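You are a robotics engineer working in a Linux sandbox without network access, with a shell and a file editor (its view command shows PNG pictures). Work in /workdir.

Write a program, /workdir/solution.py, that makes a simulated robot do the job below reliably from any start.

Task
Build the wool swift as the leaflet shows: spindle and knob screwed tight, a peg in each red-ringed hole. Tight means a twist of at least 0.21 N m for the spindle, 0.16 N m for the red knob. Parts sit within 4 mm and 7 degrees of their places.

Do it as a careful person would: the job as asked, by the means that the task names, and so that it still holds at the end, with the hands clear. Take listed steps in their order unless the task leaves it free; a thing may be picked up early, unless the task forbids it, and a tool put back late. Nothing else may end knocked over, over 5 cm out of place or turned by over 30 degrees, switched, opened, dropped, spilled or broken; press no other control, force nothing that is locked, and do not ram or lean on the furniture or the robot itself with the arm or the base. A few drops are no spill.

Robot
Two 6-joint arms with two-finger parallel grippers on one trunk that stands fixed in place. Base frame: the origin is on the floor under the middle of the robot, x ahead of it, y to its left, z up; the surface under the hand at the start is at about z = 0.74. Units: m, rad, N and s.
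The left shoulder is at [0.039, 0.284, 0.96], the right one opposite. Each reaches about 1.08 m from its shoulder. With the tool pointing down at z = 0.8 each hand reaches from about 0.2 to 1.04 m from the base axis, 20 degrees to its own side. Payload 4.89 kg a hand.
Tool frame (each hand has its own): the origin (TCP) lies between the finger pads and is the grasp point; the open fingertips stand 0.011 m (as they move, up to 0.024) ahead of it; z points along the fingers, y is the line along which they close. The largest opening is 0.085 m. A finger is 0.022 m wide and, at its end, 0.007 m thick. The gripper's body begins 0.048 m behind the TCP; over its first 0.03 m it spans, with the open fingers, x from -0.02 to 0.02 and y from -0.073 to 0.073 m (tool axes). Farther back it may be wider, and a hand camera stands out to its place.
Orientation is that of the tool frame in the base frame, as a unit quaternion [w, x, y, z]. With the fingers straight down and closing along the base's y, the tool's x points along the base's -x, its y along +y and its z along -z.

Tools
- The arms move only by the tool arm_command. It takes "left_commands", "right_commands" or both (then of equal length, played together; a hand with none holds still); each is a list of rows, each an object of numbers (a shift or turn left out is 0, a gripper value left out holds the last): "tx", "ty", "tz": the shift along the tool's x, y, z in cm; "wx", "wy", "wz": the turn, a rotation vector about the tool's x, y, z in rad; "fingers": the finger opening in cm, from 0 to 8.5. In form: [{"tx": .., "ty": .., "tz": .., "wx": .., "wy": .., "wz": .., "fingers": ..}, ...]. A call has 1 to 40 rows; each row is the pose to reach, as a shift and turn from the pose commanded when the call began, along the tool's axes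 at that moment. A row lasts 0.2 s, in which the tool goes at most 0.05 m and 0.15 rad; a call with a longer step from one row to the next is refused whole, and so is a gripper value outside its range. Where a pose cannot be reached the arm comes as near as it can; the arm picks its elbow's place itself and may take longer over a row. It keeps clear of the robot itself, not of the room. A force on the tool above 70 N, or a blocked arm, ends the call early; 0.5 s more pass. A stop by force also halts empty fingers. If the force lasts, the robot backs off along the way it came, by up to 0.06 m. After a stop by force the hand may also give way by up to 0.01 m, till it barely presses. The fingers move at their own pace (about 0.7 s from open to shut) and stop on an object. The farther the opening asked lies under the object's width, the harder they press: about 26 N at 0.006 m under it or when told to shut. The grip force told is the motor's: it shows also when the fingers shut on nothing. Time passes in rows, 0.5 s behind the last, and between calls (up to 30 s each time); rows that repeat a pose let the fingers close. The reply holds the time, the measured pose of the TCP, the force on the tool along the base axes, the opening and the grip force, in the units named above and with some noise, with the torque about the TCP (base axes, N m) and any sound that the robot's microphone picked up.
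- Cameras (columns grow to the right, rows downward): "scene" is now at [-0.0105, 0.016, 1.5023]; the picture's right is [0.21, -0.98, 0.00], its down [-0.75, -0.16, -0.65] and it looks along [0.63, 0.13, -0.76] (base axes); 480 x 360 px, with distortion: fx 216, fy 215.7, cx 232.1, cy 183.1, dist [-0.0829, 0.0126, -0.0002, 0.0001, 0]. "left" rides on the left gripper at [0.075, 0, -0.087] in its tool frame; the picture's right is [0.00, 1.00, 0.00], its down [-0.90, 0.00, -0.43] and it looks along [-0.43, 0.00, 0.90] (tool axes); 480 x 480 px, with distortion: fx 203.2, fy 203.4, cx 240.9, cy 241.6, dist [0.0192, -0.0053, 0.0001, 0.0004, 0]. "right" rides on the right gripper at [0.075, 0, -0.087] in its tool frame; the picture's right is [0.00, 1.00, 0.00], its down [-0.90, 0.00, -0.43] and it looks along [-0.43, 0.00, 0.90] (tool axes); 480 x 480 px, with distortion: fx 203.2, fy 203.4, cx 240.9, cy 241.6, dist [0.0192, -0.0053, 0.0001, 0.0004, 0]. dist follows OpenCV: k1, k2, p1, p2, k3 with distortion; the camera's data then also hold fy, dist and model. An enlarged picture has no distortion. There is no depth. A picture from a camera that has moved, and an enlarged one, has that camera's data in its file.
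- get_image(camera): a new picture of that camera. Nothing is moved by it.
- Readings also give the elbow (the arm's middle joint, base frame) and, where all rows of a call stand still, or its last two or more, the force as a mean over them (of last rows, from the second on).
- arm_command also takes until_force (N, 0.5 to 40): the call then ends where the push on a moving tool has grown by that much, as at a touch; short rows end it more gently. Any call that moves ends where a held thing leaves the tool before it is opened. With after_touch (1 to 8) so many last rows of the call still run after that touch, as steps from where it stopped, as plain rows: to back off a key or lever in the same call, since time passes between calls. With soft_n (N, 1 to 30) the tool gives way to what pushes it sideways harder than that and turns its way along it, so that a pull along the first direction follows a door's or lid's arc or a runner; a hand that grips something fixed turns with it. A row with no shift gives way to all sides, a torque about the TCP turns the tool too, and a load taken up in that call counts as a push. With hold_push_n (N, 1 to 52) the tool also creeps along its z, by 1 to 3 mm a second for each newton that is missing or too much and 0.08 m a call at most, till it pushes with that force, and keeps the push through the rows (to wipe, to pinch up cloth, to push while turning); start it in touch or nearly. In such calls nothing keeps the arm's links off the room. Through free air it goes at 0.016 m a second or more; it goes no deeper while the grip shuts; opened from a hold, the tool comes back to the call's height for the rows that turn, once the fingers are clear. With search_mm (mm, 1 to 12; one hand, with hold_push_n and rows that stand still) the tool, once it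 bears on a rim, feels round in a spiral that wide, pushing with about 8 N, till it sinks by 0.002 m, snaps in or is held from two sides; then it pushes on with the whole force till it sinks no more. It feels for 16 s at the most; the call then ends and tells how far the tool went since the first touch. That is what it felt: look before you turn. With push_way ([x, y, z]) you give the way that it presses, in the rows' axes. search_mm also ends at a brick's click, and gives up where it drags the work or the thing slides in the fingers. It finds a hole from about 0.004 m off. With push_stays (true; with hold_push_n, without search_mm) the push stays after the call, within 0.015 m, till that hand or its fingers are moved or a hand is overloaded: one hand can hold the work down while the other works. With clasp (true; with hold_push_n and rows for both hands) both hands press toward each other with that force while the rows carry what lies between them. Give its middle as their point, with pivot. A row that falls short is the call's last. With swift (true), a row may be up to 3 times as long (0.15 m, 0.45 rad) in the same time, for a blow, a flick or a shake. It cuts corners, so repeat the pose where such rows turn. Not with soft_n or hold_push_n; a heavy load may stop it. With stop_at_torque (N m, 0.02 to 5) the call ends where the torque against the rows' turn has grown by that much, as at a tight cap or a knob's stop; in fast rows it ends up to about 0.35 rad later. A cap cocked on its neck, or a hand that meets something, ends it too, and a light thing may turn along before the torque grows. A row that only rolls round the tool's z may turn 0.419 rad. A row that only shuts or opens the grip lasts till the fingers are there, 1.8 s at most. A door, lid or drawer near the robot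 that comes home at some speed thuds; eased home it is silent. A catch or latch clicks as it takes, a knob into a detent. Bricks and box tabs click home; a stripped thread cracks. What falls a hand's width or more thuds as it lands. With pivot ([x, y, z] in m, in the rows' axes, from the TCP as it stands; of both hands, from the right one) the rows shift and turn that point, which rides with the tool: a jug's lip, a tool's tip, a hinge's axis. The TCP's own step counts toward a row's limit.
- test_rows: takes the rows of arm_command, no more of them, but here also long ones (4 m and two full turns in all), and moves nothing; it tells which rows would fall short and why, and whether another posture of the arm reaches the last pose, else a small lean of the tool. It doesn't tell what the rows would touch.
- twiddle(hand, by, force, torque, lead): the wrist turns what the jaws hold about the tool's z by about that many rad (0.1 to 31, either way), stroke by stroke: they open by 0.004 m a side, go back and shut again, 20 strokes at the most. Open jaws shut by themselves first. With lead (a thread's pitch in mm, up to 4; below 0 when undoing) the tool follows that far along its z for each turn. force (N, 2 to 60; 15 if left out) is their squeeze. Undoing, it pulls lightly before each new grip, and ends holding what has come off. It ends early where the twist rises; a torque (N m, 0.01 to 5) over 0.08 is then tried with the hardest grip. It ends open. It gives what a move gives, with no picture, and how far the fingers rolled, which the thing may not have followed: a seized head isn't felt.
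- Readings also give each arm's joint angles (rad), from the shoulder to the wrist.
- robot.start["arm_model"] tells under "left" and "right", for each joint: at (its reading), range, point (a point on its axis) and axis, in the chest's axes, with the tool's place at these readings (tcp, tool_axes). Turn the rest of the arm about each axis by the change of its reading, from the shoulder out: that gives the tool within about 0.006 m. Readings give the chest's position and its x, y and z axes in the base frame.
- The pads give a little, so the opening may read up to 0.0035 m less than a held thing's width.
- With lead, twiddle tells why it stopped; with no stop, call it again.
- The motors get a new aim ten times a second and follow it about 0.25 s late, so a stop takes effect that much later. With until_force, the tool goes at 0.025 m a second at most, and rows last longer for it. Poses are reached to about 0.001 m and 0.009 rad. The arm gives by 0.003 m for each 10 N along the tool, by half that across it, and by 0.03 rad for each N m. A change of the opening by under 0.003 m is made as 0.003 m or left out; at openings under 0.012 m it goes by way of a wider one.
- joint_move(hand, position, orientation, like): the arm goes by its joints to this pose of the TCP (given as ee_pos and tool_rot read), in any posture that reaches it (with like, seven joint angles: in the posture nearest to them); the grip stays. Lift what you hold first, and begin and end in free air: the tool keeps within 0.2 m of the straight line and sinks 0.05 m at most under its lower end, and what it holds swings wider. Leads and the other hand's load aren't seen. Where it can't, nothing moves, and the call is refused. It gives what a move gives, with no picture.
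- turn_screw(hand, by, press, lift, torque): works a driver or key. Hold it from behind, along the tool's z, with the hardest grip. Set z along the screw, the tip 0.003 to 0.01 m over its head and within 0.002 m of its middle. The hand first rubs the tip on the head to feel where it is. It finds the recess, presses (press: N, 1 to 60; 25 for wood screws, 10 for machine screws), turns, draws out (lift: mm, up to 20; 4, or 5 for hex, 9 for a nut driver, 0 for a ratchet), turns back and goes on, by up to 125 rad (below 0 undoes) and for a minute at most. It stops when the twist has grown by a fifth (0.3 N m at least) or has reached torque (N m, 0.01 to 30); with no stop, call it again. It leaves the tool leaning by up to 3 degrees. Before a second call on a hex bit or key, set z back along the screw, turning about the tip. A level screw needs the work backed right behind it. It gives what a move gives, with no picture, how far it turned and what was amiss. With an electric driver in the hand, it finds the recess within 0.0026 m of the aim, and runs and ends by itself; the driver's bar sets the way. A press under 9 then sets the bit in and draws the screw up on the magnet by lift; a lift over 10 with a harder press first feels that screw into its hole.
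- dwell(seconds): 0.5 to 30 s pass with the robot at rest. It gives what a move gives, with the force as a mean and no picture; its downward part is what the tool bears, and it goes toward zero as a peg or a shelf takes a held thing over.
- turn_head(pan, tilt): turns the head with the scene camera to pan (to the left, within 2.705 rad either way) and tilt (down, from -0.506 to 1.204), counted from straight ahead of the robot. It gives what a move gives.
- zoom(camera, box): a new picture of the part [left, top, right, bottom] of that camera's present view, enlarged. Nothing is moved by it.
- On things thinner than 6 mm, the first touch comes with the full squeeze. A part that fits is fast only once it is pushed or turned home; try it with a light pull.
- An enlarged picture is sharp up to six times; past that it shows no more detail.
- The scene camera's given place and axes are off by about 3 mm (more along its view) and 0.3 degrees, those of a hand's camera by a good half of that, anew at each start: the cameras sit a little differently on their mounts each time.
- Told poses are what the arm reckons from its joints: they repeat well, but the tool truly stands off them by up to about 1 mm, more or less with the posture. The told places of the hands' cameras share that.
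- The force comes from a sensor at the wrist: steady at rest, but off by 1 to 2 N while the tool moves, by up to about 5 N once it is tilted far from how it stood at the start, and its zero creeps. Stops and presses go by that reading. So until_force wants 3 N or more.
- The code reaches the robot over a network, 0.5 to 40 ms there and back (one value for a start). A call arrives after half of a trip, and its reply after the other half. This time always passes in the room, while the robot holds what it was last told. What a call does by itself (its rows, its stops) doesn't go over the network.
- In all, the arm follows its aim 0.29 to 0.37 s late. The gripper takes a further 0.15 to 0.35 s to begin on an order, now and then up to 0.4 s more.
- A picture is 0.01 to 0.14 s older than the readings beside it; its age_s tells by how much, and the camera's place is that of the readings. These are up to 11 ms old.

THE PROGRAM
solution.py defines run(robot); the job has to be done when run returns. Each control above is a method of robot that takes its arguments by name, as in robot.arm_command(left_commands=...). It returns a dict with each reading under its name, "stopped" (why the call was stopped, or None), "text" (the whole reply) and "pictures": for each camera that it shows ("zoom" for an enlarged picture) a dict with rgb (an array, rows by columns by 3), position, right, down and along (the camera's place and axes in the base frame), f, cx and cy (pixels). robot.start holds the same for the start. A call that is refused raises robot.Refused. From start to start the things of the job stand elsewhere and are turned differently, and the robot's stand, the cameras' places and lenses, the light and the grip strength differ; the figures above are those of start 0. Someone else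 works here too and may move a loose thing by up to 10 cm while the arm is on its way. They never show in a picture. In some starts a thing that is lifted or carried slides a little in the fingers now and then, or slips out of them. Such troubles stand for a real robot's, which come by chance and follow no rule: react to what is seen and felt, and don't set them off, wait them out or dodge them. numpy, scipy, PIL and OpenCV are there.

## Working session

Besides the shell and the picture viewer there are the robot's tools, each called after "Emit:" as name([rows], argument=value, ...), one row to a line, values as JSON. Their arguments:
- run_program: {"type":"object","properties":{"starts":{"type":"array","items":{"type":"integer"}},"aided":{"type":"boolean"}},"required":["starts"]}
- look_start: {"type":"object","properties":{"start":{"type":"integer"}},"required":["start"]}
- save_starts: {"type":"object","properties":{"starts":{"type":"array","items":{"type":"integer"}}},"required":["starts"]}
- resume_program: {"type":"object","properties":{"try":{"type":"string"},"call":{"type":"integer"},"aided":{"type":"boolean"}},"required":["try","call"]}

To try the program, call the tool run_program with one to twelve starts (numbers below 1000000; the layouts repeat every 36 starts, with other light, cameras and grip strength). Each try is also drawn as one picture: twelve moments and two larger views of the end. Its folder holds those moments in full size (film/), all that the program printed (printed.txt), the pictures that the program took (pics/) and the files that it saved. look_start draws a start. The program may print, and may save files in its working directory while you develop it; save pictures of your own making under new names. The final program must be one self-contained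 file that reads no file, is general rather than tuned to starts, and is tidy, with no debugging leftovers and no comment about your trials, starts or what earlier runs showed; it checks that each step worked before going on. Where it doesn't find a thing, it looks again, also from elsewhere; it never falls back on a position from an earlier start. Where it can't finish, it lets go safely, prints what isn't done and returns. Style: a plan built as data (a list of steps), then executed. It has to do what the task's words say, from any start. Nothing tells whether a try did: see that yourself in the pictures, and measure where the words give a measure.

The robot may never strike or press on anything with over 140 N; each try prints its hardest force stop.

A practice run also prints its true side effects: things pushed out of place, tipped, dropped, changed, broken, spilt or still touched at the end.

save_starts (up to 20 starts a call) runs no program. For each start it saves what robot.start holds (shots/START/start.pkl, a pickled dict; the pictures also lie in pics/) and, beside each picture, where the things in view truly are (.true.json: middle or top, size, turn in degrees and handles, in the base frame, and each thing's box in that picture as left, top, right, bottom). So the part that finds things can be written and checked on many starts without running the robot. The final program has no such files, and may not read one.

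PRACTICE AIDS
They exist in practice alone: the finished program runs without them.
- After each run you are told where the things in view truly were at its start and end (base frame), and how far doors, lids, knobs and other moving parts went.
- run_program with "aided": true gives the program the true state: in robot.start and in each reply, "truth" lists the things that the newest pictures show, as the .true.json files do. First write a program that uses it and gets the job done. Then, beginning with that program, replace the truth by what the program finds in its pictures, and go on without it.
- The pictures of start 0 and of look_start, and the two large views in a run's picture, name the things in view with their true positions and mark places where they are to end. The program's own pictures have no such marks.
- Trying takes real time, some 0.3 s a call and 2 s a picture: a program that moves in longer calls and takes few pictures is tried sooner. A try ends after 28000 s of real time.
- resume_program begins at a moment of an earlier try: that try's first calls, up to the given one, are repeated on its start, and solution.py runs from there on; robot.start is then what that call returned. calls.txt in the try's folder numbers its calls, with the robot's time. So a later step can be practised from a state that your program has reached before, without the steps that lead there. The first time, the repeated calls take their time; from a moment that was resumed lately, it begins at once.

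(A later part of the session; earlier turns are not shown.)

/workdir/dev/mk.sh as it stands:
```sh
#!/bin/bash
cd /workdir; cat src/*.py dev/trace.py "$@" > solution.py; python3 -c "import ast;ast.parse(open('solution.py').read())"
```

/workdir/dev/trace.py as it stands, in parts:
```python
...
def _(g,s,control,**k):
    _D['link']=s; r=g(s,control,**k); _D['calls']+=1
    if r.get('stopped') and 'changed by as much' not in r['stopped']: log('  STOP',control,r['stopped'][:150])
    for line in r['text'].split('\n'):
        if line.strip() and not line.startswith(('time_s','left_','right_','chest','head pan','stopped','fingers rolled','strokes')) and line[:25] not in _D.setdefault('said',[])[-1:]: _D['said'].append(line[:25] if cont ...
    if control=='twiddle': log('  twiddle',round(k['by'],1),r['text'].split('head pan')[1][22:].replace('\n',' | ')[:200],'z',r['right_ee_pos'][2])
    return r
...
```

```bash
cd /workdir && cat src/f_bench.py src/g_grips.py
```

```text
# ---------------------------------------------------------------- what stands where

@dataclass(eq=False)
class Part:
    name: str
    kind: Kind
    pose: np.ndarray = None
    built: bool = False
    lost_at: np.ndarray = None

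    def solids(self):
        return [solid.moved(self.pose) for solid in self.kind.shape.solids]

    def lose(self, last_pose):
        self.pose, self.lost_at = None, last_pose


ON_TABLE = {"parts board": BOARD, "lower foot": FOOT_BELOW, "upper foot": FOOT_ABOVE, "dark arm": ARM_BELOW,
            "pale arm": ARM_ABOVE, "spindle": SPINDLE, "leaflet": LEAFLET}
# The board's kit, with the place of each part's origin on the board in mm.
ON_BOARD = {"spacer": (SPACER, (32, -45, 23)), "bearing ring": (BEARING, (-30, -75, 16.5)),
            "collar": (COLLAR, (32, -125, 16.5)), "knob": (KNOB, (35, 20, 24.5)),
            "peg 1": (PEG, (30, 80, 12)), "peg 2": (PEG, (-30, 80, 12)),
            "peg 3": (PEG, (30, 135, 12)), "peg 4": (PEG, (-30, 135, 12))}
TABLE_TOP = Solid(frame((0.8, 0.2, TABLE - 0.1)), np.array([0.6, 1.2, 0.1]))
SIGHTED = 0.35


def nearest_alike(part, pose):
    """Of the poses that look the same, the one turned least from the part's last."""
    if part.kind.period_at(pose) != np.pi:
        return pose
    return max(pose, pose @ spin(Z * np.pi), key=lambda each: each[:3, 0] @ part.pose[:3, 0])


class Bench:
    """The things on the table as last seen, and the room between them."""

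    def __init__(self):
        self.parts = {name: Part(name, kind) for name, kind in ON_TABLE.items()}
        self.parts.update({name: Part(name, kind) for name, (kind, _) in ON_BOARD.items()})
        self.front = None

    def __getitem__(self, name):
        return self.parts[name]

    def solids(self, *but):
        return [solid for part in self.parts.values() if part.pose is not None and part not in but
                for solid in part.solids()]

    def top_near(self, pose, *but):
        """The height of the highest thing within a hand's width of a place."""
        points = np.vstack([carry(part.pose, part.kind.shape.skin) for part in self.parts.values()
                            if part.pose is not None and part not in but] + [np.r_[pose[:2, 3], TABLE]])
        return float(points[np.linalg.norm(points[:, :2] - pose[:2, 3], axis=-1) < 0.045, 2].max())

    def may_rest(self, part, pose):
        """Whether a thing can be there: not inside another one, and the leaflet at the back, facing the robot."""
        if part.kind is LEAFLET:
            return pose[0, 3] > 0.7 and pose[0, 0] > 0.85
        points = carry(pose, part.kind.spots)
        inside = [solid.distance(points) < 1.5 * MM for solid in self.solids(self["leaflet"], *self.riding_on(part))]
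        return np.mean(np.any(inside, 0)) < 0.3

    def riding_on(self, part):
        """A part and all that goes with it when it is moved."""
        if part.kind is BOARD:
            kit = [self[name] for name in ON_BOARD if self[name].pose is not None and not self[name].built]
            return [part] + [each for each in kit if part.pose is not None and clearance(
                carry(each.pose, each.kind.shape.skin), part.solids()) < 2 * MM]
        return [other for other in self.parts.values() if other is part or (other.built and part.built)]

    def shift(self, part, moved):
        """Notes that a part has moved. When the swift's arms spin, its feet stay."""
        spins = part.built and part.kind in (ARM_BELOW, ARM_ABOVE)
        axis = self["spindle"].pose[:3, 3] if spins else None
        for other in self.riding_on(part):
            stays = spins and other.kind not in (ARM_BELOW, ARM_ABOVE, PEG)
            other.pose = (frame(carry(moved, axis) - axis) if stays else moved) @ other.pose

    def spot(self, pictures, part, levels=(TABLE,)):
        """Poses at which the pictures may show a part, the most likely first."""
        found = [each for level in levels for rest in part.kind.rests
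                 for each in sightings(pictures, part.kind, raised(rest, level), lambda pose: self.may_rest(part, pose))]
        return [pose for merit, pose in sorted(found, key=lambda each: -each[0]) if merit > SIGHTED]

    def read_survey(self, pictures):
        """Notes the things that have not been seen yet. Tells the names of those still missing."""
        self.front = self.front or TopView(pictures, TABLE).front_edge()
        for name in ON_TABLE:
            part = self[name]
            if part.pose is None:
                part.pose = next(iter(self.spot(pictures, part)), None)
                if part.kind is BOARD and part.pose is not None:
                    self.stock_board(pictures)
        return [name for name in ON_TABLE if self[name].pose is None and name != "leaflet"]

    def review(self, pictures, but):
        """Notes the new place of each thing on the table that the pictures should show, but do not."""
        for part in (self[name] for name in ON_TABLE if name != "leaflet"):
            is_base = part.name == "lower foot"
            if part is but or part.pose is None or (part.built and not is_base):
                continue
            spots = carry(part.pose, part.kind.spots)
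            in_view = np.any([picture.shows(spots) for picture in pictures], 0).mean() > 0.6
            if in_view and refit(pictures, part.kind, part.pose, 6, self.solids(part))[0] < SIGHTED:
                near = [pose for pose in self.spot(pictures, part) if gap(pose, part.pose) < 0.15]
                if near:
                    self.shift(part, nearest_alike(part, near[0]) @ inverse(part.pose))

    def stock_board(self, pictures):
        """Expects the kit at its places on the board, whichever way round the board shows its colours."""
        def kit(board):
            return {name: board @ frame(np.array(place) * MM) for name, (_, place) in ON_BOARD.items()}
        board = self["parts board"]
        board.pose = max(board.pose, board.pose @ spin(Z * np.pi), key=lambda pose: sum(
            colour_share(pictures, self[name].kind, place) for name, place in kit(pose).items()))
        for name, pose in kit(board.pose).items():
            self[name].pose = pose

    def room(self, arm, pose, opening, solids):
        """The least distance from the arm at a tool pose to the solids and the table; negative if out of reach."""
        posture = arm.posture(pose)
        if posture is None:
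            return -1.0
        solids = solids + [TABLE_TOP]
        least = clearance(carry(pose, hand_skin(round(opening / MM))), solids)
        for (start, end), radius in zip(itertools.pairwise(posture.joints), (0.055, 0.06, 0.085)):
            least = min(least, clearance(np.linspace(start, end, 8), solids, radius + least) - radius)
        return least

    def squeeze(self, arm, tool, opening, solids):
        """How tight it is for the open hand to come down to a tool pose. The tips may end close above a top."""
        if self.room(arm, tool, opening, solids) < 0.5 * MM:
            return np.inf
        rooms = (self.room(arm, raised(tool, height * MM), opening, solids) for height in (9, 28, 50))
        return 2 * crowding(min(rooms), 2.5 * MM, 10 * MM)

    def choose_site(self, left, right):
        """A pose for the lower foot that leaves room for the whole swift, in reach of both hands."""
        lower, upper, pale = self["lower foot"], self["upper foot"], self["pale arm"]
        others = self.solids(lower, upper)
        tall = [solid for name in (*ON_BOARD, "leaflet") if self[name].pose is not None for solid in self[name].solids()]
        foot = FOOT_BELOW.shape.skin[::7]
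        cross = np.vstack([foot, carry(spin(Z * np.pi / 2), foot)])
        spokes = [spin(Z * angle * DEG)[:3, 0] for angle in (45, 135, 225, 315)]
        swift = np.array([spoke * length + Z * 0.02 for spoke in spokes for length in np.linspace(0.05, 0.2, 8)])

        def judge(site):
            feet, arms = carry(site, cross), carry(site, swift)
            cost = crowding(feet[:, 0].min() - self.front, 0.012, 0.035)
            cost += crowding(clearance(feet, others, 0.06), 0.018, 0.06)
            cost += crowding(clearance(carry(site, foot), upper.solids(), 0.05), 0.018, 0.05)
            cost += crowding(clearance(arms, tall, 0.12), 0.06, 0.12)
            cost += crowding(np.linalg.norm((arms - pale.pose[:3, 3])[:, :2], axis=-1).min(), 0.08, 0.14)
            reaches = [(left, site[:3, 3])] + [(right, carry(site, spoke * RED_RING * MM)) for spoke in spokes]
            for arm, place in reaches if np.isfinite(cost) else ():
                posture = arm.posture(pointing(place + Z * 0.2, bearing(place - arm.base)))
                cost += crowding(posture.spare if posture else -1, 0.01, 0.08)
            return cost, site

        places = itertools.product(spread(self.front + 0.12, 0.72, 0.02), spread(-0.15, 0.45, 0.02), range(0, 180, 15))
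        options = [(np.hypot(x - 0.52, y - 0.12) / 0.12 + 0.1 * abs(np.cos(2 * yaw * DEG)),
                    frame((x, y, TABLE), Z * yaw * DEG) @ FOOT_BELOW.rests[0]) for x, y, yaw in places]
        site = cheapest(options, judge)[1]
        if site is None:
            raise Trouble("there is no room on the table to build the swift")
        return site

    def free_places(self, part, near, rests):
        """(cost, pose) pairs for setting a part down on the table, the nearer to a place the cheaper."""
        places = itertools.product(spread(self.front + 0.07, 0.8, 0.05), spread(-0.25, 0.6, 0.05), rests)
        return [(np.hypot(x - near[0], y - near[1]) / 0.15, frame((x, y, TABLE), Z * yaw) @ rest)
                for x, y, rest in places for yaw in spread(0, part.kind.period_at(rest), 30 * DEG)[:-1]]

    def lying_cost(self, part, pose):
        points = carry(pose, part.kind.shape.skin[::3])
        return (crowding(points[:, 0].min() - self.front, 0.03, 0.08)
                + crowding(clearance(points, self.solids(part), 0.07), 0.025, 0.07))


# ---------------------------------------------------------------- choosing grips

TIP_GAP = 1.5 * MM
STROKE = 85 * DEG
FOOT_END = Hold(0, 45, 6)
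ARM_SIDE = Hold(0, 36, 6)
TILTS = np.array([0, 12, -12, 24, -24, 36, -36, 46, -46, 53, -53]) * DEG


@dataclass
class Move:
    """One pick and place: the arm, its tool pose at the pick, the part's width there, the opening, and where to."""
    arm: Arm
    tool: np.ndarray
    width: float
    opening: float
    goal: np.ndarray
    is_last: bool = True


def tool_at(point, closing, tilt, hold, floor):
    """The tool pose that holds a point from above, tilted about the closing direction, with the tips above a floor."""
    fingers = carry(spin(closing * tilt), unit(closing * closing[2] - Z))
    sideways = np.cross(closing, fingers)
    spare = point[2] - floor - TIP_GAP - 11 * MM * abs(sideways[2])
    depth = min(hold.depth * MM, spare / -fingers[2])
    if depth < min(hold.depth * MM, 0):
        return None
    tool = frame(point + fingers * (depth - tip_reach(hold.width * MM)))
    tool[:3, :3] = np.stack([sideways, closing, fingers], -1)
    return tool


def level_directions(step=15):
    return [spin(Z * angle * DEG)[:3, 0] for angle in range(0, 360, step)]


def grips(kind, pose, holds=None, floor=None, tilts=TILTS):
    """(hold, tool pose) pairs for a part at this pose. A bar is held beside its middle, which the camera then sees."""
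    floor = floor or carry(pose, kind.shape.skin)[:, 2].min()
    for hold in holds or kind.holds:
        if kind.is_round and is_upright(pose):
            closings = [] if hold.on_faces else level_directions()
        else:
            across = unit(np.cross(Z, pose[:3, 2])) if kind.is_round else pose[:3, 1]
            closings = [side * (pose[:3, 2] if hold.on_faces else across) for side in (1, -1)]
        for closing, tilt in itertools.product(closings, tilts):
            point = carry(pose, Z * hold.height * MM) + np.cross(closing, Z) * hold.aside * MM
            tool = tool_at(point, closing, tilt, hold, floor)
            if tool is not None:
                yield hold, tool


def shuts_freely(kind, pose, hold, tool):
    """Whether nothing but the pads meets the part when the fingers shut."""
    own = [solid.moved(pose) for solid in kind.shape.solids]
    return clearance(carry(tool, hand_skin(round(hold.width + 2))), own) > 0.3 * MM


def alike(kind, pose):
    """The poses in which a part fills the same place."""
    return [pose @ spin(Z * angle * DEG) for angle in range(0, 360, 15 if kind.is_round else 180)]


class Planner:
    """Finds the arm and the grip that can take a part to a goal."""

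    def __init__(self, bench, arms):
        self.bench, self.arms = bench, arms

    def best_goal(self, arm, part, tool_in_part, opening, goals, lean=np.inf):
        """The cost and the goal at which a grip is easiest to let go of."""
        others = self.bench.solids(part)
        tools = [(goal @ tool_in_part, goal) for goal in goals]
        options = [(arm.strain(tool), (tool, goal)) for tool, goal in tools if angle_between(tool[:3, 2], -Z) < lean]
        return cheapest(options, lambda option: (self.bench.squeeze(arm, option[0], opening, others), option[1]), 6)

    def direct(self, part, pose, goals, lean=np.inf):
        """The cost and the move that takes a part from a pose to a goal in one go."""
        others = self.bench.solids(part)

        def judge(option):
            arm, hold, tool, opening = option
            if not shuts_freely(part.kind, pose, hold, tool):
                return np.inf, None
            cost = self.bench.squeeze(arm, tool, opening, others)
            if np.isinf(cost):
                return cost, None
            further, goal = self.best_goal(arm, part, inverse(pose) @ tool, opening, goals, lean)
            return cost + further, Move(arm, tool, hold.width * MM, opening, goal)

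        options = []
        for (hold, tool), arm in itertools.product(grips(part.kind, pose), self.arms):
            if min(angle_between((goal @ inverse(pose) @ tool)[:3, 2], -Z) for goal in goals[:2]) < min(lean, 58 * DEG):
                cost = hold.cost + arm.strain(tool) + 0.1 * angle_between(tool[:3, 0], arm.pose[:3, 0])
                options += [(cost + extra, (arm, hold, tool, (hold.width + gape) * MM)) for gape, extra in ((16, 0), (9, 0.8))]
        return cheapest(options, judge, 14)

    def by_way_of_table(self, part, goals, lean):
        """The move that sets a part down where and how it can then be taken to a goal."""
        def judge(place):
            cost = self.bench.lying_cost(part, place)
            cost += self.direct(part, place, goals, lean)[0] if np.isfinite(cost) else 0
            if np.isinf(cost):
                return cost, None
            further, move = self.direct(part, part.pose, self.same_rest(part, place))
            return cost + further, move

        near = (part.pose[:3, 3] + goals[0][:3, 3]) / 2
        move = cheapest(self.bench.free_places(part, near, part.kind.rests), judge, 6)[1]
        if move:
            move.is_last = False
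        return move

    @staticmethod
    def same_rest(part, place):
        """The goals that leave a part resting at this place. One that already lies so keeps its side up."""
        if part.kind.is_round and not is_upright(place) and not is_upright(part.pose):
            return [frame(place[:3, 3], Z * (bearing(place[:3, 2]) - bearing(part.pose[:3, 2])))
                    @ frame(-part.pose[:3, 3]) @ part.pose]
        return alike(part.kind, place)

    def plan(self, part, goals, lean=np.inf):
        move = self.direct(part, part.pose, goals, lean)[1] or self.by_way_of_table(part, goals, lean)
        if move is None:
            raise Trouble(f"no grip reaches the {part.name}")
        return move

    def aside(self, arm):
        """A free place on the table where the held part can be set down with the present grip."""
        part = arm.held
        part.pose = arm.load

        def judge(place):
            cost = self.bench.lying_cost(part, place)
            if np.isinf(cost):
                return cost, None
            further, goal = self.best_goal(arm, part, inverse(arm.grasp), arm.open_to, alike(part.kind, place))
            return cost + further, goal

        goal = cheapest(self.bench.free_places(part, part.pose[:3, 3], part.kind.rests), judge, 6)[1]
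        if goal is None:
            raise Trouble(f"there is no room to set the {part.name} down")
        return goal

    def steadying(self, arm, feet):
        """A tool pose on the end of a foot that leans away and leaves the room over the spindle to the other hand."""
        solids = self.bench.solids() + [drum(110, 120, 400).moved(feet[0].pose)]
        options = []
        for foot, side, flip, tilt in itertools.product(feet, (1, -1), (1, -1), (28, 38, 48)):
            outward = side * foot.pose[:3, 0]
            tool = tool_at(foot.pose[:3, 3] + outward * 0.105, flip * np.cross(Z, outward), flip * tilt * DEG, FOOT_END, TABLE)
            options.append((arm.strain(tool) + 3 * (1 - outward[1] * arm.outward), tool))
        tool = cheapest(options, lambda tool: (self.bench.squeeze(arm, tool, FOOT_END.opening, solids), tool))[1]
        if tool is None:
            raise Trouble("there is no room to hold the feet")
        return tool

    def turning(self, arm, part, hold, underside, tilts, others):
        """A tool pose on an upright part from which the hand can turn it clockwise by a stroke."""
        def judge(tool):
            if not shuts_freely(part.kind, part.pose, hold, tool):
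                return np.inf, None
            return max(self.bench.squeeze(arm, pose, hold.opening, others) for pose in swept(tool)), tool

        def swept(tool):
            return [turned_about(tool, part.pose[:3, 3], -Z * angle) for angle in np.linspace(0, STROKE, 4)]

        away = unit(arm.base * (0, 1, 0))
        options = [(max(map(arm.strain, swept(tool))) + 2 * swept(tool)[1][:3, 2] @ away, tool)
                   for _, tool in grips(part.kind, part.pose, [hold], part.pose[2, 3] + underside * MM, tilts)]
        tool = cheapest(options, judge, 10)[1]
        if tool is None:
            raise Trouble(f"there is no room to turn the {part.name}")
        return tool

    def swinging(self, bar, angle):
        """The arm and the tool pose on one of the swift's arms from which they can be turned by an angle."""
        options = []
        for arm, side, flip in itertools.product(self.arms, (1, -1), (1, -1)):
            tool = tool_at(carry(bar.pose, X * side * 0.088), flip * bar.pose[:3, 1], 0, ARM_SIDE, TABLE)
            options.append((arm.strain(tool) + arm.strain(turned_about(tool, bar.pose[:3, 3], Z * angle)), (arm, tool)))
        choice = cheapest(options, lambda pair: (self.bench.squeeze(*pair, ARM_SIDE.opening, self.bench.solids()), pair))[1]
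        if choice is None:
            raise Trouble("there is no room to turn the arms")
        return choice
```

```bash
cd /workdir && cat src/h_moves.py
```

```text
# ---------------------------------------------------------------- moving about and looking

# Rounds of views over the table: hand, x, y, yaw and outward lean in degrees.
SURVEYS = ((("left", 0.5, 0.5, 0, 0), ("left", 0.8, 0.5, 0, 10), ("right", 0.5, -0.15, 0, 0), ("right", 0.8, -0.15, 0, 10)),
           (("right", 0.62, -0.3, 90, 0), ("right", 0.8, -0.05, 0, 20), ("right", 0.5, 0.1, 0, 0),
            ("left", 0.75, 0.2, 0, 10), ("left", 0.62, 0.65, -90, 0)))
HIGH = 1.06
MATCHED = 0.5


class Mover:
    """Takes the hands over the table without touching anything, and keeps track of the things on it."""

    def __init__(self, robot):
        self.link = Link(robot)
        self.left, self.right = self.arms = [Arm(self.link, side) for side in ("left", "right")]
        self.bench = Bench()
        self.holder = None

    def obstacles(self, arm, *but):
        other = self.right if arm is self.left else self.left
        return self.bench.solids(arm.held, *but) + other.solids() + [CAMERA_BODY.moved(other.pose)]

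    def travel(self, arm, goal, fingers=None):
        """Rises, crosses and comes down to the goal, on the lowest way that is clear."""
        for other in self.arms:
            if other not in (arm, self.holder):
                self.park(other)
        self.cross(arm, goal, fingers)

    def park(self, arm):
        goal = pointing((0.4, 0.65 * arm.outward, HIGH))
        if gap(arm.pose, goal) > 0.02:
            self.cross(arm, goal)

    def cross(self, arm, goal, fingers=None):
        start, solids = arm.pose, self.obstacles(arm)
        opening = max(arm.opening, fingers or 0)

        def room(pose):
            least = self.bench.room(arm, pose, opening, solids)
            if arm.held:
                least = min(least, clearance(carry(pose @ arm.grasp, arm.held.kind.shape.skin[::2]), solids + [TABLE_TOP]))
            return least

        def judge(way):
            cost = 0.0
            for first, second in itertools.pairwise(way):
                for pose in arm.leg(first, second, 0.02):
                    cost = max(cost, 3 * crowding(room(pose), 4 * MM, 25 * MM))
                    if np.isinf(cost):
                        return cost, None
            ends = arm.leg(start, way[0], 0.02)[1:] + arm.leg(goal, way[-1], 0.02)[1:]
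            return cost if all(room(pose) > 0 for pose in ends) else np.inf, way

        options = []
        for rise in (0, 0.025, 0.05, 0.08, 0.12, 0.17, 0.24):
            height = max(start[2, 3], goal[2, 3]) + rise
            first, last = (arm.within_reach(raised(pose, height - pose[2, 3])) for pose in (start, goal))
            middle = arm.between(first, last, [0.5])[0]
            nearer = pointing((min(middle[0, 3], 0.6), *middle[1:3, 3]), bearing(-middle[:3, 0]))
            options += [(rise / 0.1, [first, last]), (rise / 0.1 + 1, [first, nearer, last])]
        way = cheapest(options, judge)[1]
        if way is None:
            raise Trouble(f"no clear way for the {arm.side} arm")
        arm.move(*way, goal, fingers=fingers)

    def overview(self, views):
        """Wide pictures from high above the table."""
        pictures = []
        for side, x, y, yaw, lean in views:
            arm = getattr(self, side)
            self.travel(arm, arm.within_reach(pointing((x, y, HIGH), yaw * DEG, -Y * lean * DEG)), fingers=85 * MM)
            pictures += [arm.zoom(box) for box in ((0, 25, 245, 270), (235, 25, 480, 270))]
        return pictures

    def searches(self, pose):
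        """Sets of wide pictures: first from above a place, then of the whole table."""
        x, y = np.clip(pose[:2, 3], (0.45, -0.4), (0.82, 0.8))
        side = "left" if y > 0.1 else "right"
        return map(self.overview, (((side, x, y, 0, 5), (side, x - 0.05, y, 90 * np.sign(0.1 - y), 0)), *SURVEYS))

    def whereabouts(self, part):
        """Sets a part's pose to one guess after another: where it was, then what the searches show."""
        if part.pose is not None:
            yield
        print(f"Looking for the {part.name}.")
        board = self.bench["parts board"]
        last, on_board = part.pose, part in self.bench.riding_on(board)
        for pictures in self.searches(part.lost_at if last is None else last):
            board_was, part.pose = board.pose, last
            self.bench.review(pictures, part)
            if on_board and gap(board.pose, board_was) > 0:
                last = part.pose
                yield
            part.pose = None
            levels = (TABLE, board.pose[2, 3] + 12 * MM) if part.kind.is_round else (TABLE,)
            for part.pose in self.bench.spot(pictures, part, levels)[:2]:
                yield
        part.lose(part.lost_at if last is None else last)

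    def hover(self, pose):
        """Takes the nearer hand over a place, to look at it. Tells which."""
        arm = min(self.arms, key=lambda each: gap(each.pose, pose))
        self.travel(arm, arm.overhead(np.r_[pose[:2, 3], self.bench.top_near(pose) + 0.06]), fingers=85 * MM)
        return arm

    def find_swift(self):
        """Makes sure of where the feet stand."""
        feet = [self.bench[name] for name in ("lower foot", "upper foot") if self.bench[name].built]
        for pictures in self.searches(feet[0].pose):
            self.bench.review(pictures, None)
            arm, centre = self.hover(feet[0].pose), feet[0].pose[:3, 3]
            if self.track(self.close_up(arm, centre, 0.13), feet, centre):
                return
        raise Trouble("the feet were not found")

    def close_up(self, arm, focus, radius):
        """A picture of the surroundings of a point and of the near parts of what the hand holds."""
        points = focus + radius * np.array(level_directions(45))
        if arm.held:
            load = carry(arm.load, arm.held.kind.shape.skin)
            points = np.vstack([points, load[np.linalg.norm((load - focus)[:, :2], axis=-1) < radius] + Z * 8 * MM])
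        return arm.picture_of(points)

    def track(self, picture, parts, centre, reach=8, turn=None):
        """Fits resting parts that move as one to a picture. Tells whether they were there."""
        first = parts[0]
        wide = flat_twists(first.kind, first.pose, reach)
        if turn:
            wide = np.vstack([wide[:2], twists_of(np.eye(4), turn=(0, 0, turn))])
        others = self.bench.solids(*parts)
        found = match([picture], [(part.kind.shape, part.pose) for part in parts], others, centre, wide, HEIGHT_PLAY)
        moved = raised(found.motion, centre[2] - carry(found.motion, centre)[2])
        right = first.built or looks_right([picture], first.kind, moved @ first.pose, others) > 0.3
        if found.support < MATCHED or not right:
            return False
        self.bench.shift(first, moved)
        return True

    def sees(self, arm, part, reach=8):
        """Looks at a resting part, and notes exactly where it is if it is there."""
        centre = part.pose[:3, 3]
        middle = carry(part.pose, part.kind.spots).mean(0)
        picture = self.close_up(arm, middle, min(part.kind.radius, 0.09) + 2 * reach * MM)
        return self.track(picture, [part], centre, reach)

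    def check_grasp(self, arm, picture):
        """Notes how the held part sits in the fingers, as it may have slid."""
        arm.check_load()
        part, best = arm.held, None
        for shift, turn in (((2, 2, 0), (0, 1.5, 0)), ((8, 3, 8), (0, 12, 0))):
            found = match([picture], [(part.kind.shape, arm.load)], self.bench.solids(part), carry(arm.pose, Z * 15 * MM),
                          twists_of(arm.pose, shift, turn), twists_of(arm.pose, (0, 0, 0.3), (0.3, 0, 0.3)))
            if best is None or found.support > best.support + 0.08:
                best = found
            if best.support > 0.75:
                break
        if best.support < 0.4:
            raise Trouble(f"the {part.name} is not seen in the fingers")
        arm.grasp = inverse(arm.pose) @ best.motion @ arm.load
        part.pose = arm.load
```

```bash
cd /workdir && cat src/i_builder.py src/j_plan.py
```

```text
# ---------------------------------------------------------------- handling the parts

@dataclass
class Seat:
    """Where a part belongs, in mm and degrees: on which part and where in its frame, how far it sinks
    from the first touch, how far it is then screwed down, and which further parts show the place."""
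    on: str
    place: tuple
    yaw: float = 0.0
    depth: float = 0.0
    thread: float = 0.0
    marks: tuple = ()


@dataclass
class Screwing:
    """How a part is screwed down: where it is held to spin it and to tighten it, how high its underside
    is on its axis in mm, and the twist in N m that makes it tight."""
    spin_hold: Hold
    tight_hold: Hold
    underside: float
    twist: float


LEAD = 1.25
TWIST_MARGIN = 0.17


class Handler(Mover):
    """Picks parts up, puts them in place and turns them."""

    def __init__(self, robot):
        super().__init__(robot)
        self.planner = Planner(self.bench, self.arms)

    def take(self, part, goals, lean=np.inf):
        """Finds a part and picks it up. Tells the move that the grip was chosen for."""
        for _ in self.whereabouts(part):
            move = self.planner.plan(part, goals(), lean)
            self.travel(move.arm, raised(move.tool, 0.05), move.opening)
            seen_at = part.pose
            if not self.sees(move.arm, part):
                continue
            if gap(part.pose, seen_at) > 1 * MM or part.kind.period_at(part.pose) > 1:
                move = self.planner.plan(part, goals(), lean)
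                self.travel(move.arm, raised(move.tool, 0.03), move.opening)
            if self.grip(part, move):
                return move
        raise Trouble(f"the {part.name} was not found")

    def grip(self, part, move):
        """Comes down on a part, shuts the fingers and lifts it. Tells whether it was still there."""
        arm, planned = move.arm, inverse(move.tool) @ part.pose
        blocked = arm.feel(move.tool, step=4 * MM) and gap(arm.pose, move.tool) > 3 * MM
        if blocked or not self.sees(arm, part, 4):
            arm.move(raised(move.tool, 0.05))
            return False
        arm.shut_on(move.width, part.name)
        offset = (inverse(arm.pose) @ part.pose - planned)[:3, 3]
        arm.held, arm.grasp = part, frame(offset * (1, 0, 1)) @ planned
        arm.move(raised(arm.aim, 0.035), step=0.008)
        arm.check_load()
        return True

    def fetch(self, part, goals, lean=np.inf):
        """Picks a part up with a grip that suits its goal, setting it down and taking it anew if need be."""
        for _ in range(3):
            move = self.take(part, goals, lean)
            if move.is_last:
                return move
            self.lay(move.arm, move.goal)
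        raise Trouble(f"no good grip on the {part.name} was found")

    def lay(self, arm, goal):
        """Sets the held part down on the table."""
        self.travel(arm, raised(goal, 0.03) @ inverse(arm.grasp))
        self.check_grasp(arm, self.close_up(arm, goal[:3, 3], 0.07))
        arm.feel(raised(goal, 0.012) @ inverse(arm.grasp), raised(goal, -0.008) @ inverse(arm.grasp))
        arm.check_load()
        if arm.load[2, 3] - goal[2, 3] > 5 * MM:
            raise Trouble(f"something is in the way of the {arm.held.name}")
        arm.held.pose = raised(arm.load, goal[2, 3] - arm.load[2, 3])
        self.let_go(arm)

    def let_go(self, arm):
        """Opens the fingers and rises until they are clear of the part and of the spindle."""
        arm.release()
        if arm is self.holder:
            self.holder = None
        arm.move(arm.within_reach(raised(arm.aim, max(self.bench.top_near(arm.pose) + 0.05 - arm.pose[2, 3], 0.03))),
                 step=0.015)

    def seat_pose(self, seat, height=0.0):
        """The pose of a part in its seat, or so many mm above it."""
        return self.bench[seat.on].pose @ frame(np.array(seat.place) * MM + Z * height * MM, Z * seat.yaw * DEG)

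    def find_seat(self, arm, seat):
        """Looks at a seat, and notes exactly where it is. Tells the picture."""
        marks = [self.bench[name] for name in (seat.on, *seat.marks)]
        centre = marks[0].pose[:3, 3]
        picture = self.close_up(arm, np.r_[self.seat_pose(seat)[:2, 3], centre[2]], 0.065)
        if arm.held:
            self.check_grasp(arm, picture)
        if not any(self.track(picture, marks, centre, *span) for span in ((4, 2), (4, 20), (12, 12))):
            raise Trouble(f"the {seat.on} is not where it was")
        return picture

    def insert(self, arm, seat, turn):
        """Lowers the held part into its seat, rubbing it round and looking again where it catches."""
        def tool(height):
            return self.seat_pose(seat, seat.thread + height) @ turn @ inverse(arm.grasp)

        self.travel(arm, tool(seat.depth + 14))
        for _ in range(3):
            self.find_seat(arm, seat)
            if gap(arm.pose, tool(seat.depth + 14)) > 6 * MM:
                self.travel(arm, tool(seat.depth + 14))
                self.find_seat(arm, seat)
            arm.settle(tool(seat.depth + 5))
            caught_at, radii = np.inf, []
            while True:
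                arm.feel(tool(-3), step=2 * MM)
                arm.check_load()
                height = (arm.pose[2, 3] - tool(0)[2, 3]) / MM
                if height < min(2.5, seat.depth / 2):
                    return
                if height < caught_at - 1.5:
                    caught_at, radii = height, [1.2 * MM, 2.2 * MM]
                if not radii:
                    break
                arm.wiggle(tool(height), radii.pop(0))
            arm.move(tool(seat.depth + 14), step=0.005)
        raise Trouble(f"the {arm.held.name} does not go in")

    def sits(self, arm, part, seat):
        """Looks whether a part is in its seat, and counts it as built if so."""
        picture = self.find_seat(arm, seat)
        goal = part.pose = self.seat_pose(seat, seat.thread)
        if self.track(picture, [part], goal[:3, 3], 4) and gap(part.pose, goal) < 2.5 * MM:
            part.pose, part.built = goal, True
        else:
            part.lose(goal)
        return part.built

    def clasp(self, arm, tool, hold, name):
        """Comes down on a part that stays where it is, and shuts the fingers."""
        arm.settle(raised(tool, 0.03))
        if arm.feel(tool, step=3 * MM) and gap(arm.pose, tool) > 3 * MM:
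            raise Trouble(f"the {arm.side} hand met something on its way to the {name}")
        arm.rest_moment = arm.moment(self.bench["lower foot"].pose[:3, 3])
        arm.shut_on(hold.width * MM, name)

    def steady(self):
        """The left hand takes the end of a foot, so that the swift cannot turn along."""
        arm, feet = self.left, [self.bench["lower foot"], self.bench["upper foot"]]
        self.travel(arm, raised(self.planner.steadying(arm, feet), 0.05), FOOT_END.opening)
        if not self.track(self.close_up(arm, feet[0].pose[:3, 3], 0.11), feet, feet[0].pose[:3, 3]):
            raise Trouble("the feet are not where they were")
        tool = self.planner.steadying(arm, feet)
        self.travel(arm, raised(tool, 0.035))
        self.holder = arm
        self.clasp(arm, tool, FOOT_END, "foot")

    def clasp_to_turn(self, part, seat, hold, underside, tilts):
        """The right hand takes a screwed part."""
        arm, planned_at = self.right, part.pose[:3, 3]
        tool = self.planner.turning(arm, part, hold, underside, tilts, self.obstacles(arm, part))
        self.travel(arm, raised(tool, self.bench.top_near(part.pose) + 0.04 - tool[2, 3]), hold.opening)
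        self.find_seat(arm, seat)
        self.clasp(arm, frame(part.pose[:3, 3] - planned_at) @ tool, hold, part.name)

    def spin_down(self, part, seat):
        """Spins a part in the right hand's fingers with a light grip, until the twist rises or it should be down.
        Tells whether it is about down."""
        seated = self.seat_pose(seat)[2, 3]
        turns = max((part.pose[2, 3] - seated) / (LEAD * MM) + 0.5, 1.5)
        while turns > 0.05:
            reply = self.link.call("twiddle", hand="right", by=min(turns * 2 * np.pi, 30.0), force=15, lead=LEAD)
            self.right.lose_aim()
            rolled = reply["fingers rolled"] / (2 * np.pi)
            turns -= rolled
            part.pose = raised(part.pose, -min(rolled * LEAD * MM, part.pose[2, 3] - seated))
            if reply["stopped"] or rolled < 0.02:
                break
        return part.pose[2, 3] - seated < 1.5 * MM

    def tighten(self, part, twist):
        """Turns the gripped part in small steps until it resists with well over the twist, or the stroke ends.
        Tells whether it took the twist."""
        arm, centre = self.right, part.pose[:3, 3]
        start, felt, taken = arm.aim, 0.0, 0.0
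        for angle in spread(0, STROKE, 3 * DEG)[1:]:
            arm.play([turned_about(start, centre, -Z * angle)])
            before, felt = felt, arm.moment(centre) - arm.rest_moment
            taken = max(taken, min(before, felt))
            if taken > twist + TWIST_MARGIN:
                break
        return taken > twist + TWIST_MARGIN / 3

    def recover(self):
        """Frees both hands after a trouble, setting down what they hold, and looks where the swift now stands."""
        for arm in (self.right, self.left):
            if arm.held and not arm.is_loaded:
                arm.held.lose(arm.load)
                arm.held = None
            if not arm.held:
                self.let_go(arm)
        for arm in self.arms:
            if arm.held:
                part = arm.held
                rise = self.bench.top_near(arm.load, part) + 0.015 - carry(arm.load, part.kind.shape.skin)[:, 2].min()
                arm.move(raised(arm.aim, max(rise, 0.01)), step=0.006)
                self.lay(arm, self.planner.aside(arm))
        if self.bench["lower foot"].built:
            self.find_swift()


class Builder(Handler):
    """The skills that the plan's steps call."""

    def survey(self):
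        pictures = []
        for views in SURVEYS:
            pictures += self.overview(views)
            missing = self.bench.read_survey(pictures)
            if not missing:
                return
        raise Trouble(f"not found: {', '.join(missing)}")

    def found(self, name):
        """Lays the first part at a site with room for the whole swift."""
        part = self.bench[name]
        site = self.bench.choose_site(self.left, self.right)
        move = self.fetch(part, lambda: alike(part.kind, site))
        self.lay(move.arm, move.goal)
        if not self.sees(move.arm, part):
            raise Trouble(f"the {name} does not lie where it was put")
        part.built = True

    def calibrate(self, name):
        """Finds how each hand's camera sits, from views of one part with the wrist rolled differently."""
        part = self.bench[name]
        for arm in sorted(self.arms, key=lambda each: gap(each.pose, part.pose)):
            above = arm.overhead(part.pose[:3, 3] + Z * 0.085)
            pictures = []
            for roll in (-135, -45, 45, 135):
                self.travel(arm, above @ spin(Z * roll * DEG), fingers=85 * MM)
                pictures.append(self.close_up(arm, part.pose[:3, 3], 0.11))
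            arm.correction = mount_correction(pictures, part.kind.shape, part.pose, self.bench.solids(part))
        if not self.sees(arm, part):
            raise Trouble(f"the {name} is not where it was")

    def fit(self, name, seat):
        """Puts a part in its seat, and checks that it stays there."""
        part = self.bench[name]
        if part.pose is None and gap(part.lost_at, self.seat_pose(seat)) < 0.12:
            if self.sits(self.hover(self.seat_pose(seat)), part, seat):
                return
        move = self.fetch(part, lambda: alike(part.kind, self.seat_pose(seat, seat.thread)))
        self.insert(move.arm, seat, inverse(self.seat_pose(seat, seat.thread)) @ move.goal)
        self.let_go(move.arm)
        part.lose(part.pose)
        if not self.sits(move.arm, part, seat):
            raise Trouble(f"the {name} does not sit in its place")

    def screw(self, name, seat, how):
        """Screws a part down and tightens it, while the other hand holds the feet."""
        part, is_tight = self.bench[name], False
        self.steady()
        for _ in range(4):
            self.clasp_to_turn(part, seat, how.spin_hold, how.underside, TILTS[:1])
            is_down = self.spin_down(part, seat)
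            self.let_go(self.right)
            if is_down:
                tilts = TILTS[:1] if how.tight_hold is how.spin_hold else TILTS[:5]
                self.clasp_to_turn(part, seat, how.tight_hold, how.underside, tilts)
                is_tight = self.tighten(part, how.twist)
                self.let_go(self.right)
            if is_tight:
                part.pose = self.seat_pose(seat)
                return self.let_go(self.holder)
        raise Trouble(f"the {name} does not get tight")

    def align(self, name, seat):
        """Turns the swift's arms back to their angle over the feet, if they have spun."""
        bar = self.bench[name]
        on_arms = Seat(name, (0, 0, 0), marks=("pale arm",))
        for _ in range(3):
            arm = self.hover(bar.pose)
            self.find_seat(arm, on_arms)
            error = wrapped(bearing(self.seat_pose(seat)[:3, 0]) - bearing(bar.pose[:3, 0]), np.pi)
            if abs(error) < 3 * DEG:
                return
            arm, tool = self.planner.swinging(bar, error)
            self.travel(arm, raised(tool, 0.035), ARM_SIDE.opening)
            self.clasp(arm, tool, ARM_SIDE, name)
            arm.play([turned_about(tool, bar.pose[:3, 3], Z * angle) for angle in spread(0, error, 1.5 * DEG)])
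            self.bench.shift(bar, turned_about(np.eye(4), bar.pose[:3, 3], Z * error))
            self.let_go(arm)
        raise Trouble("the arms do not stay at their angle")

    def withdraw(self):
        for arm in self.arms:
            self.park(arm)


# ---------------------------------------------------------------- the plan

BASE = ("upper foot", "spindle")
CROSS = ("dark arm", "spindle")
SPINDLE_SEAT = Seat("upper foot", (0, 0, 20), 0, 13.5, 7.5, ("lower foot",))
ARM_SEAT = Seat("lower foot", (0, 0, 67), 45, 40, 0, BASE)
KNOB_SEAT = Seat("pale arm", (0, 0, 32), 0, 3.7, 7.7, CROSS)
KNOB_RIM = KNOB.holds[0]
PLAN = [
    ("find the parts", Builder.survey),
    ("lay the lower foot, notch up", Builder.found, "lower foot"),
    ("check the cameras", Builder.calibrate, "lower foot"),
    ("lay the upper foot across it", Builder.fit, "upper foot", Seat("lower foot", (0, 0, 0), 90, 13)),
    ("stand the spindle in the feet", Builder.fit, "spindle", SPINDLE_SEAT),
    ("screw the spindle tight", Builder.screw, "spindle", SPINDLE_SEAT, Screwing(Hold(30, 8, 12), Hold(1.5, 32, 12), -6, 0.21)),
    ("slide on the wooden spacer", Builder.fit, "spacer", Seat("lower foot", (0, 0, 38), 0, 71, 0, BASE)),
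    ("slide on the bearing ring", Builder.fit, "bearing ring", Seat("lower foot", (0, 0, 53.5), 0, 49, 0, BASE)),
    ("slide on the dark arm, notch up", Builder.fit, "dark arm", ARM_SEAT),
    ("lay the pale arm across it", Builder.fit, "pale arm", Seat("dark arm", (0, 0, 0), 90, 31, 0, ("spindle",))),
    ("slide on the brass collar", Builder.fit, "collar", Seat("pale arm", (0, 0, 13.5), 0, 22, 0, CROSS)),
    ("set the red knob on the spindle", Builder.fit, "knob", KNOB_SEAT),
    ("screw the knob tight", Builder.screw, "knob", KNOB_SEAT, Screwing(KNOB_RIM, KNOB_RIM, -12.5, 0.16)),
    ("set the arms between the feet", Builder.align, "dark arm", ARM_SEAT),
    ("put in the first peg", Builder.fit, "peg 1", Seat("dark arm", (RED_RING, 0, 9), 0, 15)),
    ("put in the second peg", Builder.fit, "peg 2", Seat("dark arm", (-RED_RING, 0, 9), 0, 15)),
    ("put in the third peg", Builder.fit, "peg 3", Seat("pale arm", (RED_RING, 0, 9), 0, 15)),
    ("put in the fourth peg", Builder.fit, "peg 4", Seat("pale arm", (-RED_RING, 0, 9), 0, 15)),
    ("check the arms' angle", Builder.align, "dark arm", ARM_SEAT),
    ("move the hands clear", Builder.withdraw),
]
TRIES = 4


def succeeds(action, *arguments):
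    try:
        action(*arguments)
    except Trouble as trouble:
        print(f"Trouble: {trouble}.")
        return False
    return True


def carry_out(builder, skill, arguments):
    """Tries a step several times, freeing the hands after each trouble. Tells whether it was done."""
    for _ in range(TRIES):
        if succeeds(skill, builder, *arguments):
            return True
        any(succeeds(builder.recover) for _ in range(TRIES))
    return False


def run(robot):
    builder = Builder(robot)
    for number, (words, skill, *arguments) in enumerate(PLAN):
        if not carry_out(builder, skill, arguments):
            print(f"Not done: {'; '.join(step[0] for step in PLAN[number:])}.")
            succeeds(builder.withdraw)
            return
        print(f"Done: {words}.")
```

```bash
cd /workdir && sed -i "s/'fingers rolled','strokes'))/'fingers rolled','strokes','right joints','left joints'))/" dev/trace.py && dev/mk.sh && nproc
```

```text
2
```

Emit:
run_program(starts=[0,2,3], aided=true)

```text
start 0: the program ran to its end; ended at 1134 s after 390 calls; force stops 0; side effects: none; picture: runs/030_start0/film.png
truly, at the start (base frame, m): lower foot middle [0.838, 0.058, 0.753], turned 81.0 degrees; upper foot middle [0.62, -0.086, 0.753], turned -171.0 degrees; wooden spacer middle [0.778, -0.272, 0.775], turned -95.0 degrees; bearing ring middle [0.753, -0.208, 0.768], turned -95.0 degrees; dark arm middle [0.799, 0.36, 0.749], turned 44.0 degrees; pale arm middle [0.839, 0.561, 0.749], turned 0.0 degrees; brass collar middle [0.698, -0.265, 0.768], turned -95.0 degrees; peg middle [0.963, -0.226, 0.798], turned -95.0 degrees; peg middle [0.957, -0.286, 0.798], turned -95.0 degrees; peg middle [0.908, -0.221, 0.798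], turned -95.0 degrees; peg middle [0.903, -0.281, 0.798], turned -95.0 degrees; spindle middle [0.756, 0.08, 0.753], turned 82.0 degrees; red knob middle [0.842, -0.281, 0.776], turned -95.0 degrees; parts board middle [0.825, -0.244, 0.752], turned -95.0 degrees
truly, at the end (base frame, m): lower foot middle [0.517, 0.09, 0.753], turned 45.0 degrees; upper foot middle [0.517, 0.09, 0.753], turned 135.0 degrees; wooden spacer middle [0.517, 0.09, 0.791], turned -62.0 degrees; bearing ring middle [0.517, 0.09, 0.806], turned -79.0 degrees; dark arm middle [0.518, 0.09, 0.82], turned -90.0 degrees; pale arm middle [0.518, 0.09, 0.82], turned -1.0 degrees; brass collar middle [0.518, 0.09, 0.833], turned -56.0 degrees; peg middle [0.668, 0.087, 0.863], turned -76.0 degrees; peg middle [0.368, 0.094, 0.864], turned -46.0 degrees; peg middle [0.517, -0.06, 0.863], turned -89.0 degrees; peg middle [0.519, 0.24, 0.863], turned -45.0 degrees; spindle middle [0.517, 0.09, 0.798], turned -179.0 degrees; red knob middle [0.517, 0.09, 0.852], turned -118.0 degrees
0 troubles; [390 1134s] >> Done: move the hands clear. (wall 1535 cpu 74)

start 2: the program ran to its end; ended at 1062 s after 357 calls; force stops 0; side effects: none; picture: runs/030_start2/film.png
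truly, at the start (base frame, m): lower foot middle [0.874, 0.145, 0.753], turned -99.0 degrees; upper foot middle [0.75, 0.161, 0.753], turned 106.0 degrees; wooden spacer middle [0.699, -0.274, 0.775], turned -96.0 degrees; bearing ring middle [0.676, -0.209, 0.768], turned -96.0 degrees; dark arm middle [0.692, 0.367, 0.749], turned 170.0 degrees; pale arm middle [0.821, 0.487, 0.749], turned -5.0 degrees; brass collar middle [0.62, -0.266, 0.768], turned -96.0 degrees; peg middle [0.885, -0.231, 0.798], turned -96.0 degrees; peg middle [0.879, -0.291, 0.798], turned -96.0 degrees; peg middle [0.83, -0.225, 0.798], turned -96.0 degrees; peg middle [0.824, -0.285, 0.798], turned -96.0 degrees; spindle middle [0.846, -0.09, 0.753], turned -24.0 degrees; red knob middle [0.764, -0.284, 0.776], turned -96.0 degrees; parts board middle [0.747, -0.247, 0.752], turned -96.0 degrees
truly, at the end (base frame, m): lower foot middle [0.514, 0.115, 0.753], turned -136.0 degrees; upper foot middle [0.514, 0.114, 0.753], turned 135.0 degrees; wooden spacer middle [0.514, 0.115, 0.791], turned -75.0 degrees; bearing ring middle [0.676, -0.209, 0.768], turned -96.0 degrees; dark arm middle [0.692, 0.367, 0.749], turned 170.0 degrees; pale arm middle [0.821, 0.487, 0.749], turned -5.0 degrees; brass collar middle [0.62, -0.266, 0.768], turned -96.0 degrees; peg middle [0.885, -0.231, 0.798], turned -96.0 degrees; peg middle [0.879, -0.291, 0.798], turned -96.0 degrees; peg middle [0.83, -0.225, 0.798], turned -96.0 degrees; peg middle [0.824, -0.285, 0.798], turned -96.0 degrees; spindle middle [0.514, 0.115, 0.798], turned 115.0 degrees; red knob middle [0.764, -0.284, 0.776], turned -96.0 degrees
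6 troubles; [356 1057s] >> Not done: slide on the wooden spacer; slide on the bearing ring; slide on the dark arm, notch up; lay the pale arm across it; slide on the brass

start 3: the program ran to its end; ended at 1292 s after 428 calls; force stops 0; side effects: none; picture: runs/030_start3/film.png
truly, at the start (base frame, m): lower foot middle [0.867, 0.168, 0.753], turned -114.0 degrees; upper foot middle [0.64, 0.024, 0.753], turned 79.0 degrees; wooden spacer middle [0.7, -0.226, 0.775], turned -88.0 degrees; bearing ring middle [0.668, -0.165, 0.768], turned -88.0 degrees; dark arm middle [0.833, 0.44, 0.749], turned -177.0 degrees; pale arm middle [0.621, 0.642, 0.749], turned -46.0 degrees; brass collar middle [0.62, -0.228, 0.768], turned -88.0 degrees; peg middle [0.878, -0.159, 0.798], turned -88.0 degrees; peg middle [0.88, -0.219, 0.798], turned -88.0 degrees; peg middle [0.823, -0.161, 0.798], turned -88.0 degrees; peg middle [0.825, -0.221, 0.798], turned -88.0 degrees; spindle middle [0.897, -0.031, 0.753], turned 103.0 degrees; red knob middle [0.765, -0.227, 0.776], turned -88.0 degrees; parts board middle [0.744, -0.193, 0.752], turned -88.0 degrees
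truly, at the end (base frame, m): lower foot middle [0.491, 0.113, 0.753], turned -136.0 degrees; upper foot middle [0.491, 0.113, 0.753], turned -46.0 degrees; wooden spacer middle [0.491, 0.113, 0.791], turned -67.0 degrees; bearing ring middle [0.491, 0.113, 0.806], turned -64.0 degrees; dark arm middle [0.491, 0.112, 0.82], turned 88.0 degrees; pale arm middle [0.491, 0.112, 0.82], turned -2.0 degrees; brass collar middle [0.491, 0.113, 0.833], turned -48.0 degrees; peg middle [0.641, 0.107, 0.863], turned -79.0 degrees; peg middle [0.341, 0.118, 0.863], turned -58.0 degrees; peg middle [0.485, -0.038, 0.863], turned -77.0 degrees; peg middle [0.496, 0.262, 0.863], turned -47.0 degrees; spindle middle [0.491, 0.113, 0.798], turned 93.0 degrees; red knob middle [0.491, 0.113, 0.852], turned -74.0 degrees; lavender basket middle [0.67, -0.795, 0.775], turned -90.0 degrees; sieve plate middle [0.61, -0.88, 0.752], turned -90.0 degrees
4 troubles; [428 1292s] >> Done: move the hands clear. (wall 1630 cpu 74)
```

```bash
cd /workdir && ls -la --time-style=full-iso runs/030_start*/log.txt && grep -n ">>\|MOVED\|STOP\|TEXT\|tighten" runs/030_start0/log.txt | cut -c1-220 | head -60
```

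```text
-rw-r--r-- 1 agent agent 21971 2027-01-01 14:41:55.603574677 +0000 runs/030_start0/log.txt
-rw-r--r-- 1 agent agent 20158 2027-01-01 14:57:57.423648784 +0000 runs/030_start2/log.txt
-rw-r--r-- 1 agent agent 26349 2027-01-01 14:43:30.270597286 +0000 runs/030_start3/log.txt
1:[3 7s]   TEXT 1.98 times; it has an f, cx and cy of its own
2:[4 7s]   TEXT 1.99 times; it has an f, cx and cy of its own
3:[6 10s]   TEXT 1.98 times; it has an f, cx and cy of its own
4:[7 10s]   TEXT 1.99 times; it has an f, cx and cy of its own
5:[10 19s]   TEXT 1.98 times; it has an f, cx and cy of its own
6:[11 19s]   TEXT 1.99 times; it has an f, cx and cy of its own
7:[13 22s]   TEXT 1.98 times; it has an f, cx and cy of its own
8:[14 22s]   TEXT 1.99 times; it has an f, cx and cy of its own
9:[14 22s] >> Done: find the parts. (wall 49 cpu 23)
11:[17 56s]   TEXT 1.52 times; it has an f, cx and cy of its own
15:[20 60s]   TEXT 1.05 times; it has an f, cx and cy of its own
18:[24 67s]   TEXT 1.55 times; it has an f, cx and cy of its own
21:[28 74s]   TEXT 1.51 times; it has an f, cx and cy of its own
23:[28 74s] >> Done: lay the lower foot, notch up. (wall 86 cpu 25)
24:[30 78s]   TEXT 1.98 times; it has an f, cx and cy of its own
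25:[32 82s]   TEXT 1.97 times; it has an f, cx and cy of its own
26:[34 86s]   TEXT 1.98 times; it has an f, cx and cy of its own
28:[40 106s]   TEXT 2.05 times; it has an f, cx and cy of its own
29:[42 111s]   TEXT 2.02 times; it has an f, cx and cy of its own
30:[44 115s]   TEXT 2.03 times; it has an f, cx and cy of its own
32:[47 119s]   TEXT 1.97 times; it has an f, cx and cy of its own
34:[47 119s] >> Done: check the cameras. (wall 117 cpu 26)
36:[50 134s]   TEXT 1.50 times; it has an f, cx and cy of its own
40:[53 139s]   TEXT 1.05 times; it has an f, cx and cy of its own
43:[57 146s]   TEXT 1.59 times; it has an f, cx and cy of its own
50:[66 162s]   TEXT 2.70 times; it has an f, cx and cy of its own
53:[66 162s] >> Done: lay the upper foot across it. (wall 157 cpu 29)
55:[68 170s]   TEXT 2.15 times; it has an f, cx and cy of its own
57:[68 170s] >> Looking for the spindle. 
58:[71 183s]   TEXT 1.98 times; it has an f, cx and cy of its own
59:[72 183s]   TEXT 1.99 times; it has an f, cx and cy of its own
60:[74 187s]   TEXT 1.98 times; it has an f, cx and cy of its own
61:[75 187s]   TEXT 1.99 times; it has an f, cx and cy of its own
63:[78 204s]   TEXT 2.10 times; it has an f, cx and cy of its own
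67:[81 210s]   TEXT 1.76 times; it has an f, cx and cy of its own
70:[85 220s]   TEXT 1.58 times; it has an f, cx and cy of its own
75:[92 231s]   TEXT 3.05 times; it has an f, cx and cy of its own
78:[92 231s] >> Done: stand the spindle in the feet. (wall 215 cpu 38)
79:[94 238s]   TEXT 2.59 times; it has an f, cx and cy of its own
83:[100 252s]   TEXT 4.50 times; it has an f, cx and cy of its own
91:[113 433s]   TEXT 3.71 times; it has an f, cx and cy of its own
96:[147 465s]   tighten True zero 0.03 21 21 10 16 31 35 39 37 22 23 24 14 19 30 49 36 32 28 24 16 20 22 44 32 34 35 22 15 24 | lower foot:45/0.753 dark arm:44/0.749 spindle:-163/0.798 red knob:-95/0.776 -> lower foot:45
97:[151 471s] >> Done: screw the spindle tight. (wall 520 cpu 40)
99:[154 485s]   TEXT 4.94 times; it has an f, cx and cy of its own
103:[157 490s]   TEXT 4.45 times; it has an f, cx and cy of its own
106:[161 498s]   TEXT 2.79 times; it has an f, cx and cy of its own
111:[168 515s]   TEXT 4.47 times; it has an f, cx and cy of its own
114:[168 515s] >> Done: slide on the wooden spacer. (wall 561 cpu 43)
116:[170 520s]   TEXT 5.44 times; it has an f, cx and cy of its own
120:[173 525s]   TEXT 5.11 times; it has an f, cx and cy of its own
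123:[177 533s]   TEXT 3.02 times; it has an f, cx and cy of its own
128:[184 547s]   TEXT 4.49 times; it has an f, cx and cy of its own
131:[184 547s] >> Done: slide on the bearing ring. (wall 595 cpu 46)
133:[187 559s]   TEXT 1.56 times; it has an f, cx and cy of its own
137:[190 563s]   TEXT 1.25 times; it has an f, cx and cy of its own
140:[194 573s]   TEXT 1.96 times; it has an f, cx and cy of its own
151:[207 603s]   TEXT 4.02 times; it has an f, cx and cy of its own
154:[207 603s] >> Done: slide on the dark arm, notch up. (wall 667 cpu 48)
156:[209 610s]   TEXT 1.54 times; it has an f, cx and cy of its own
160:[212 615s]   TEXT 1.24 times; it has an f, cx and cy of its own
```

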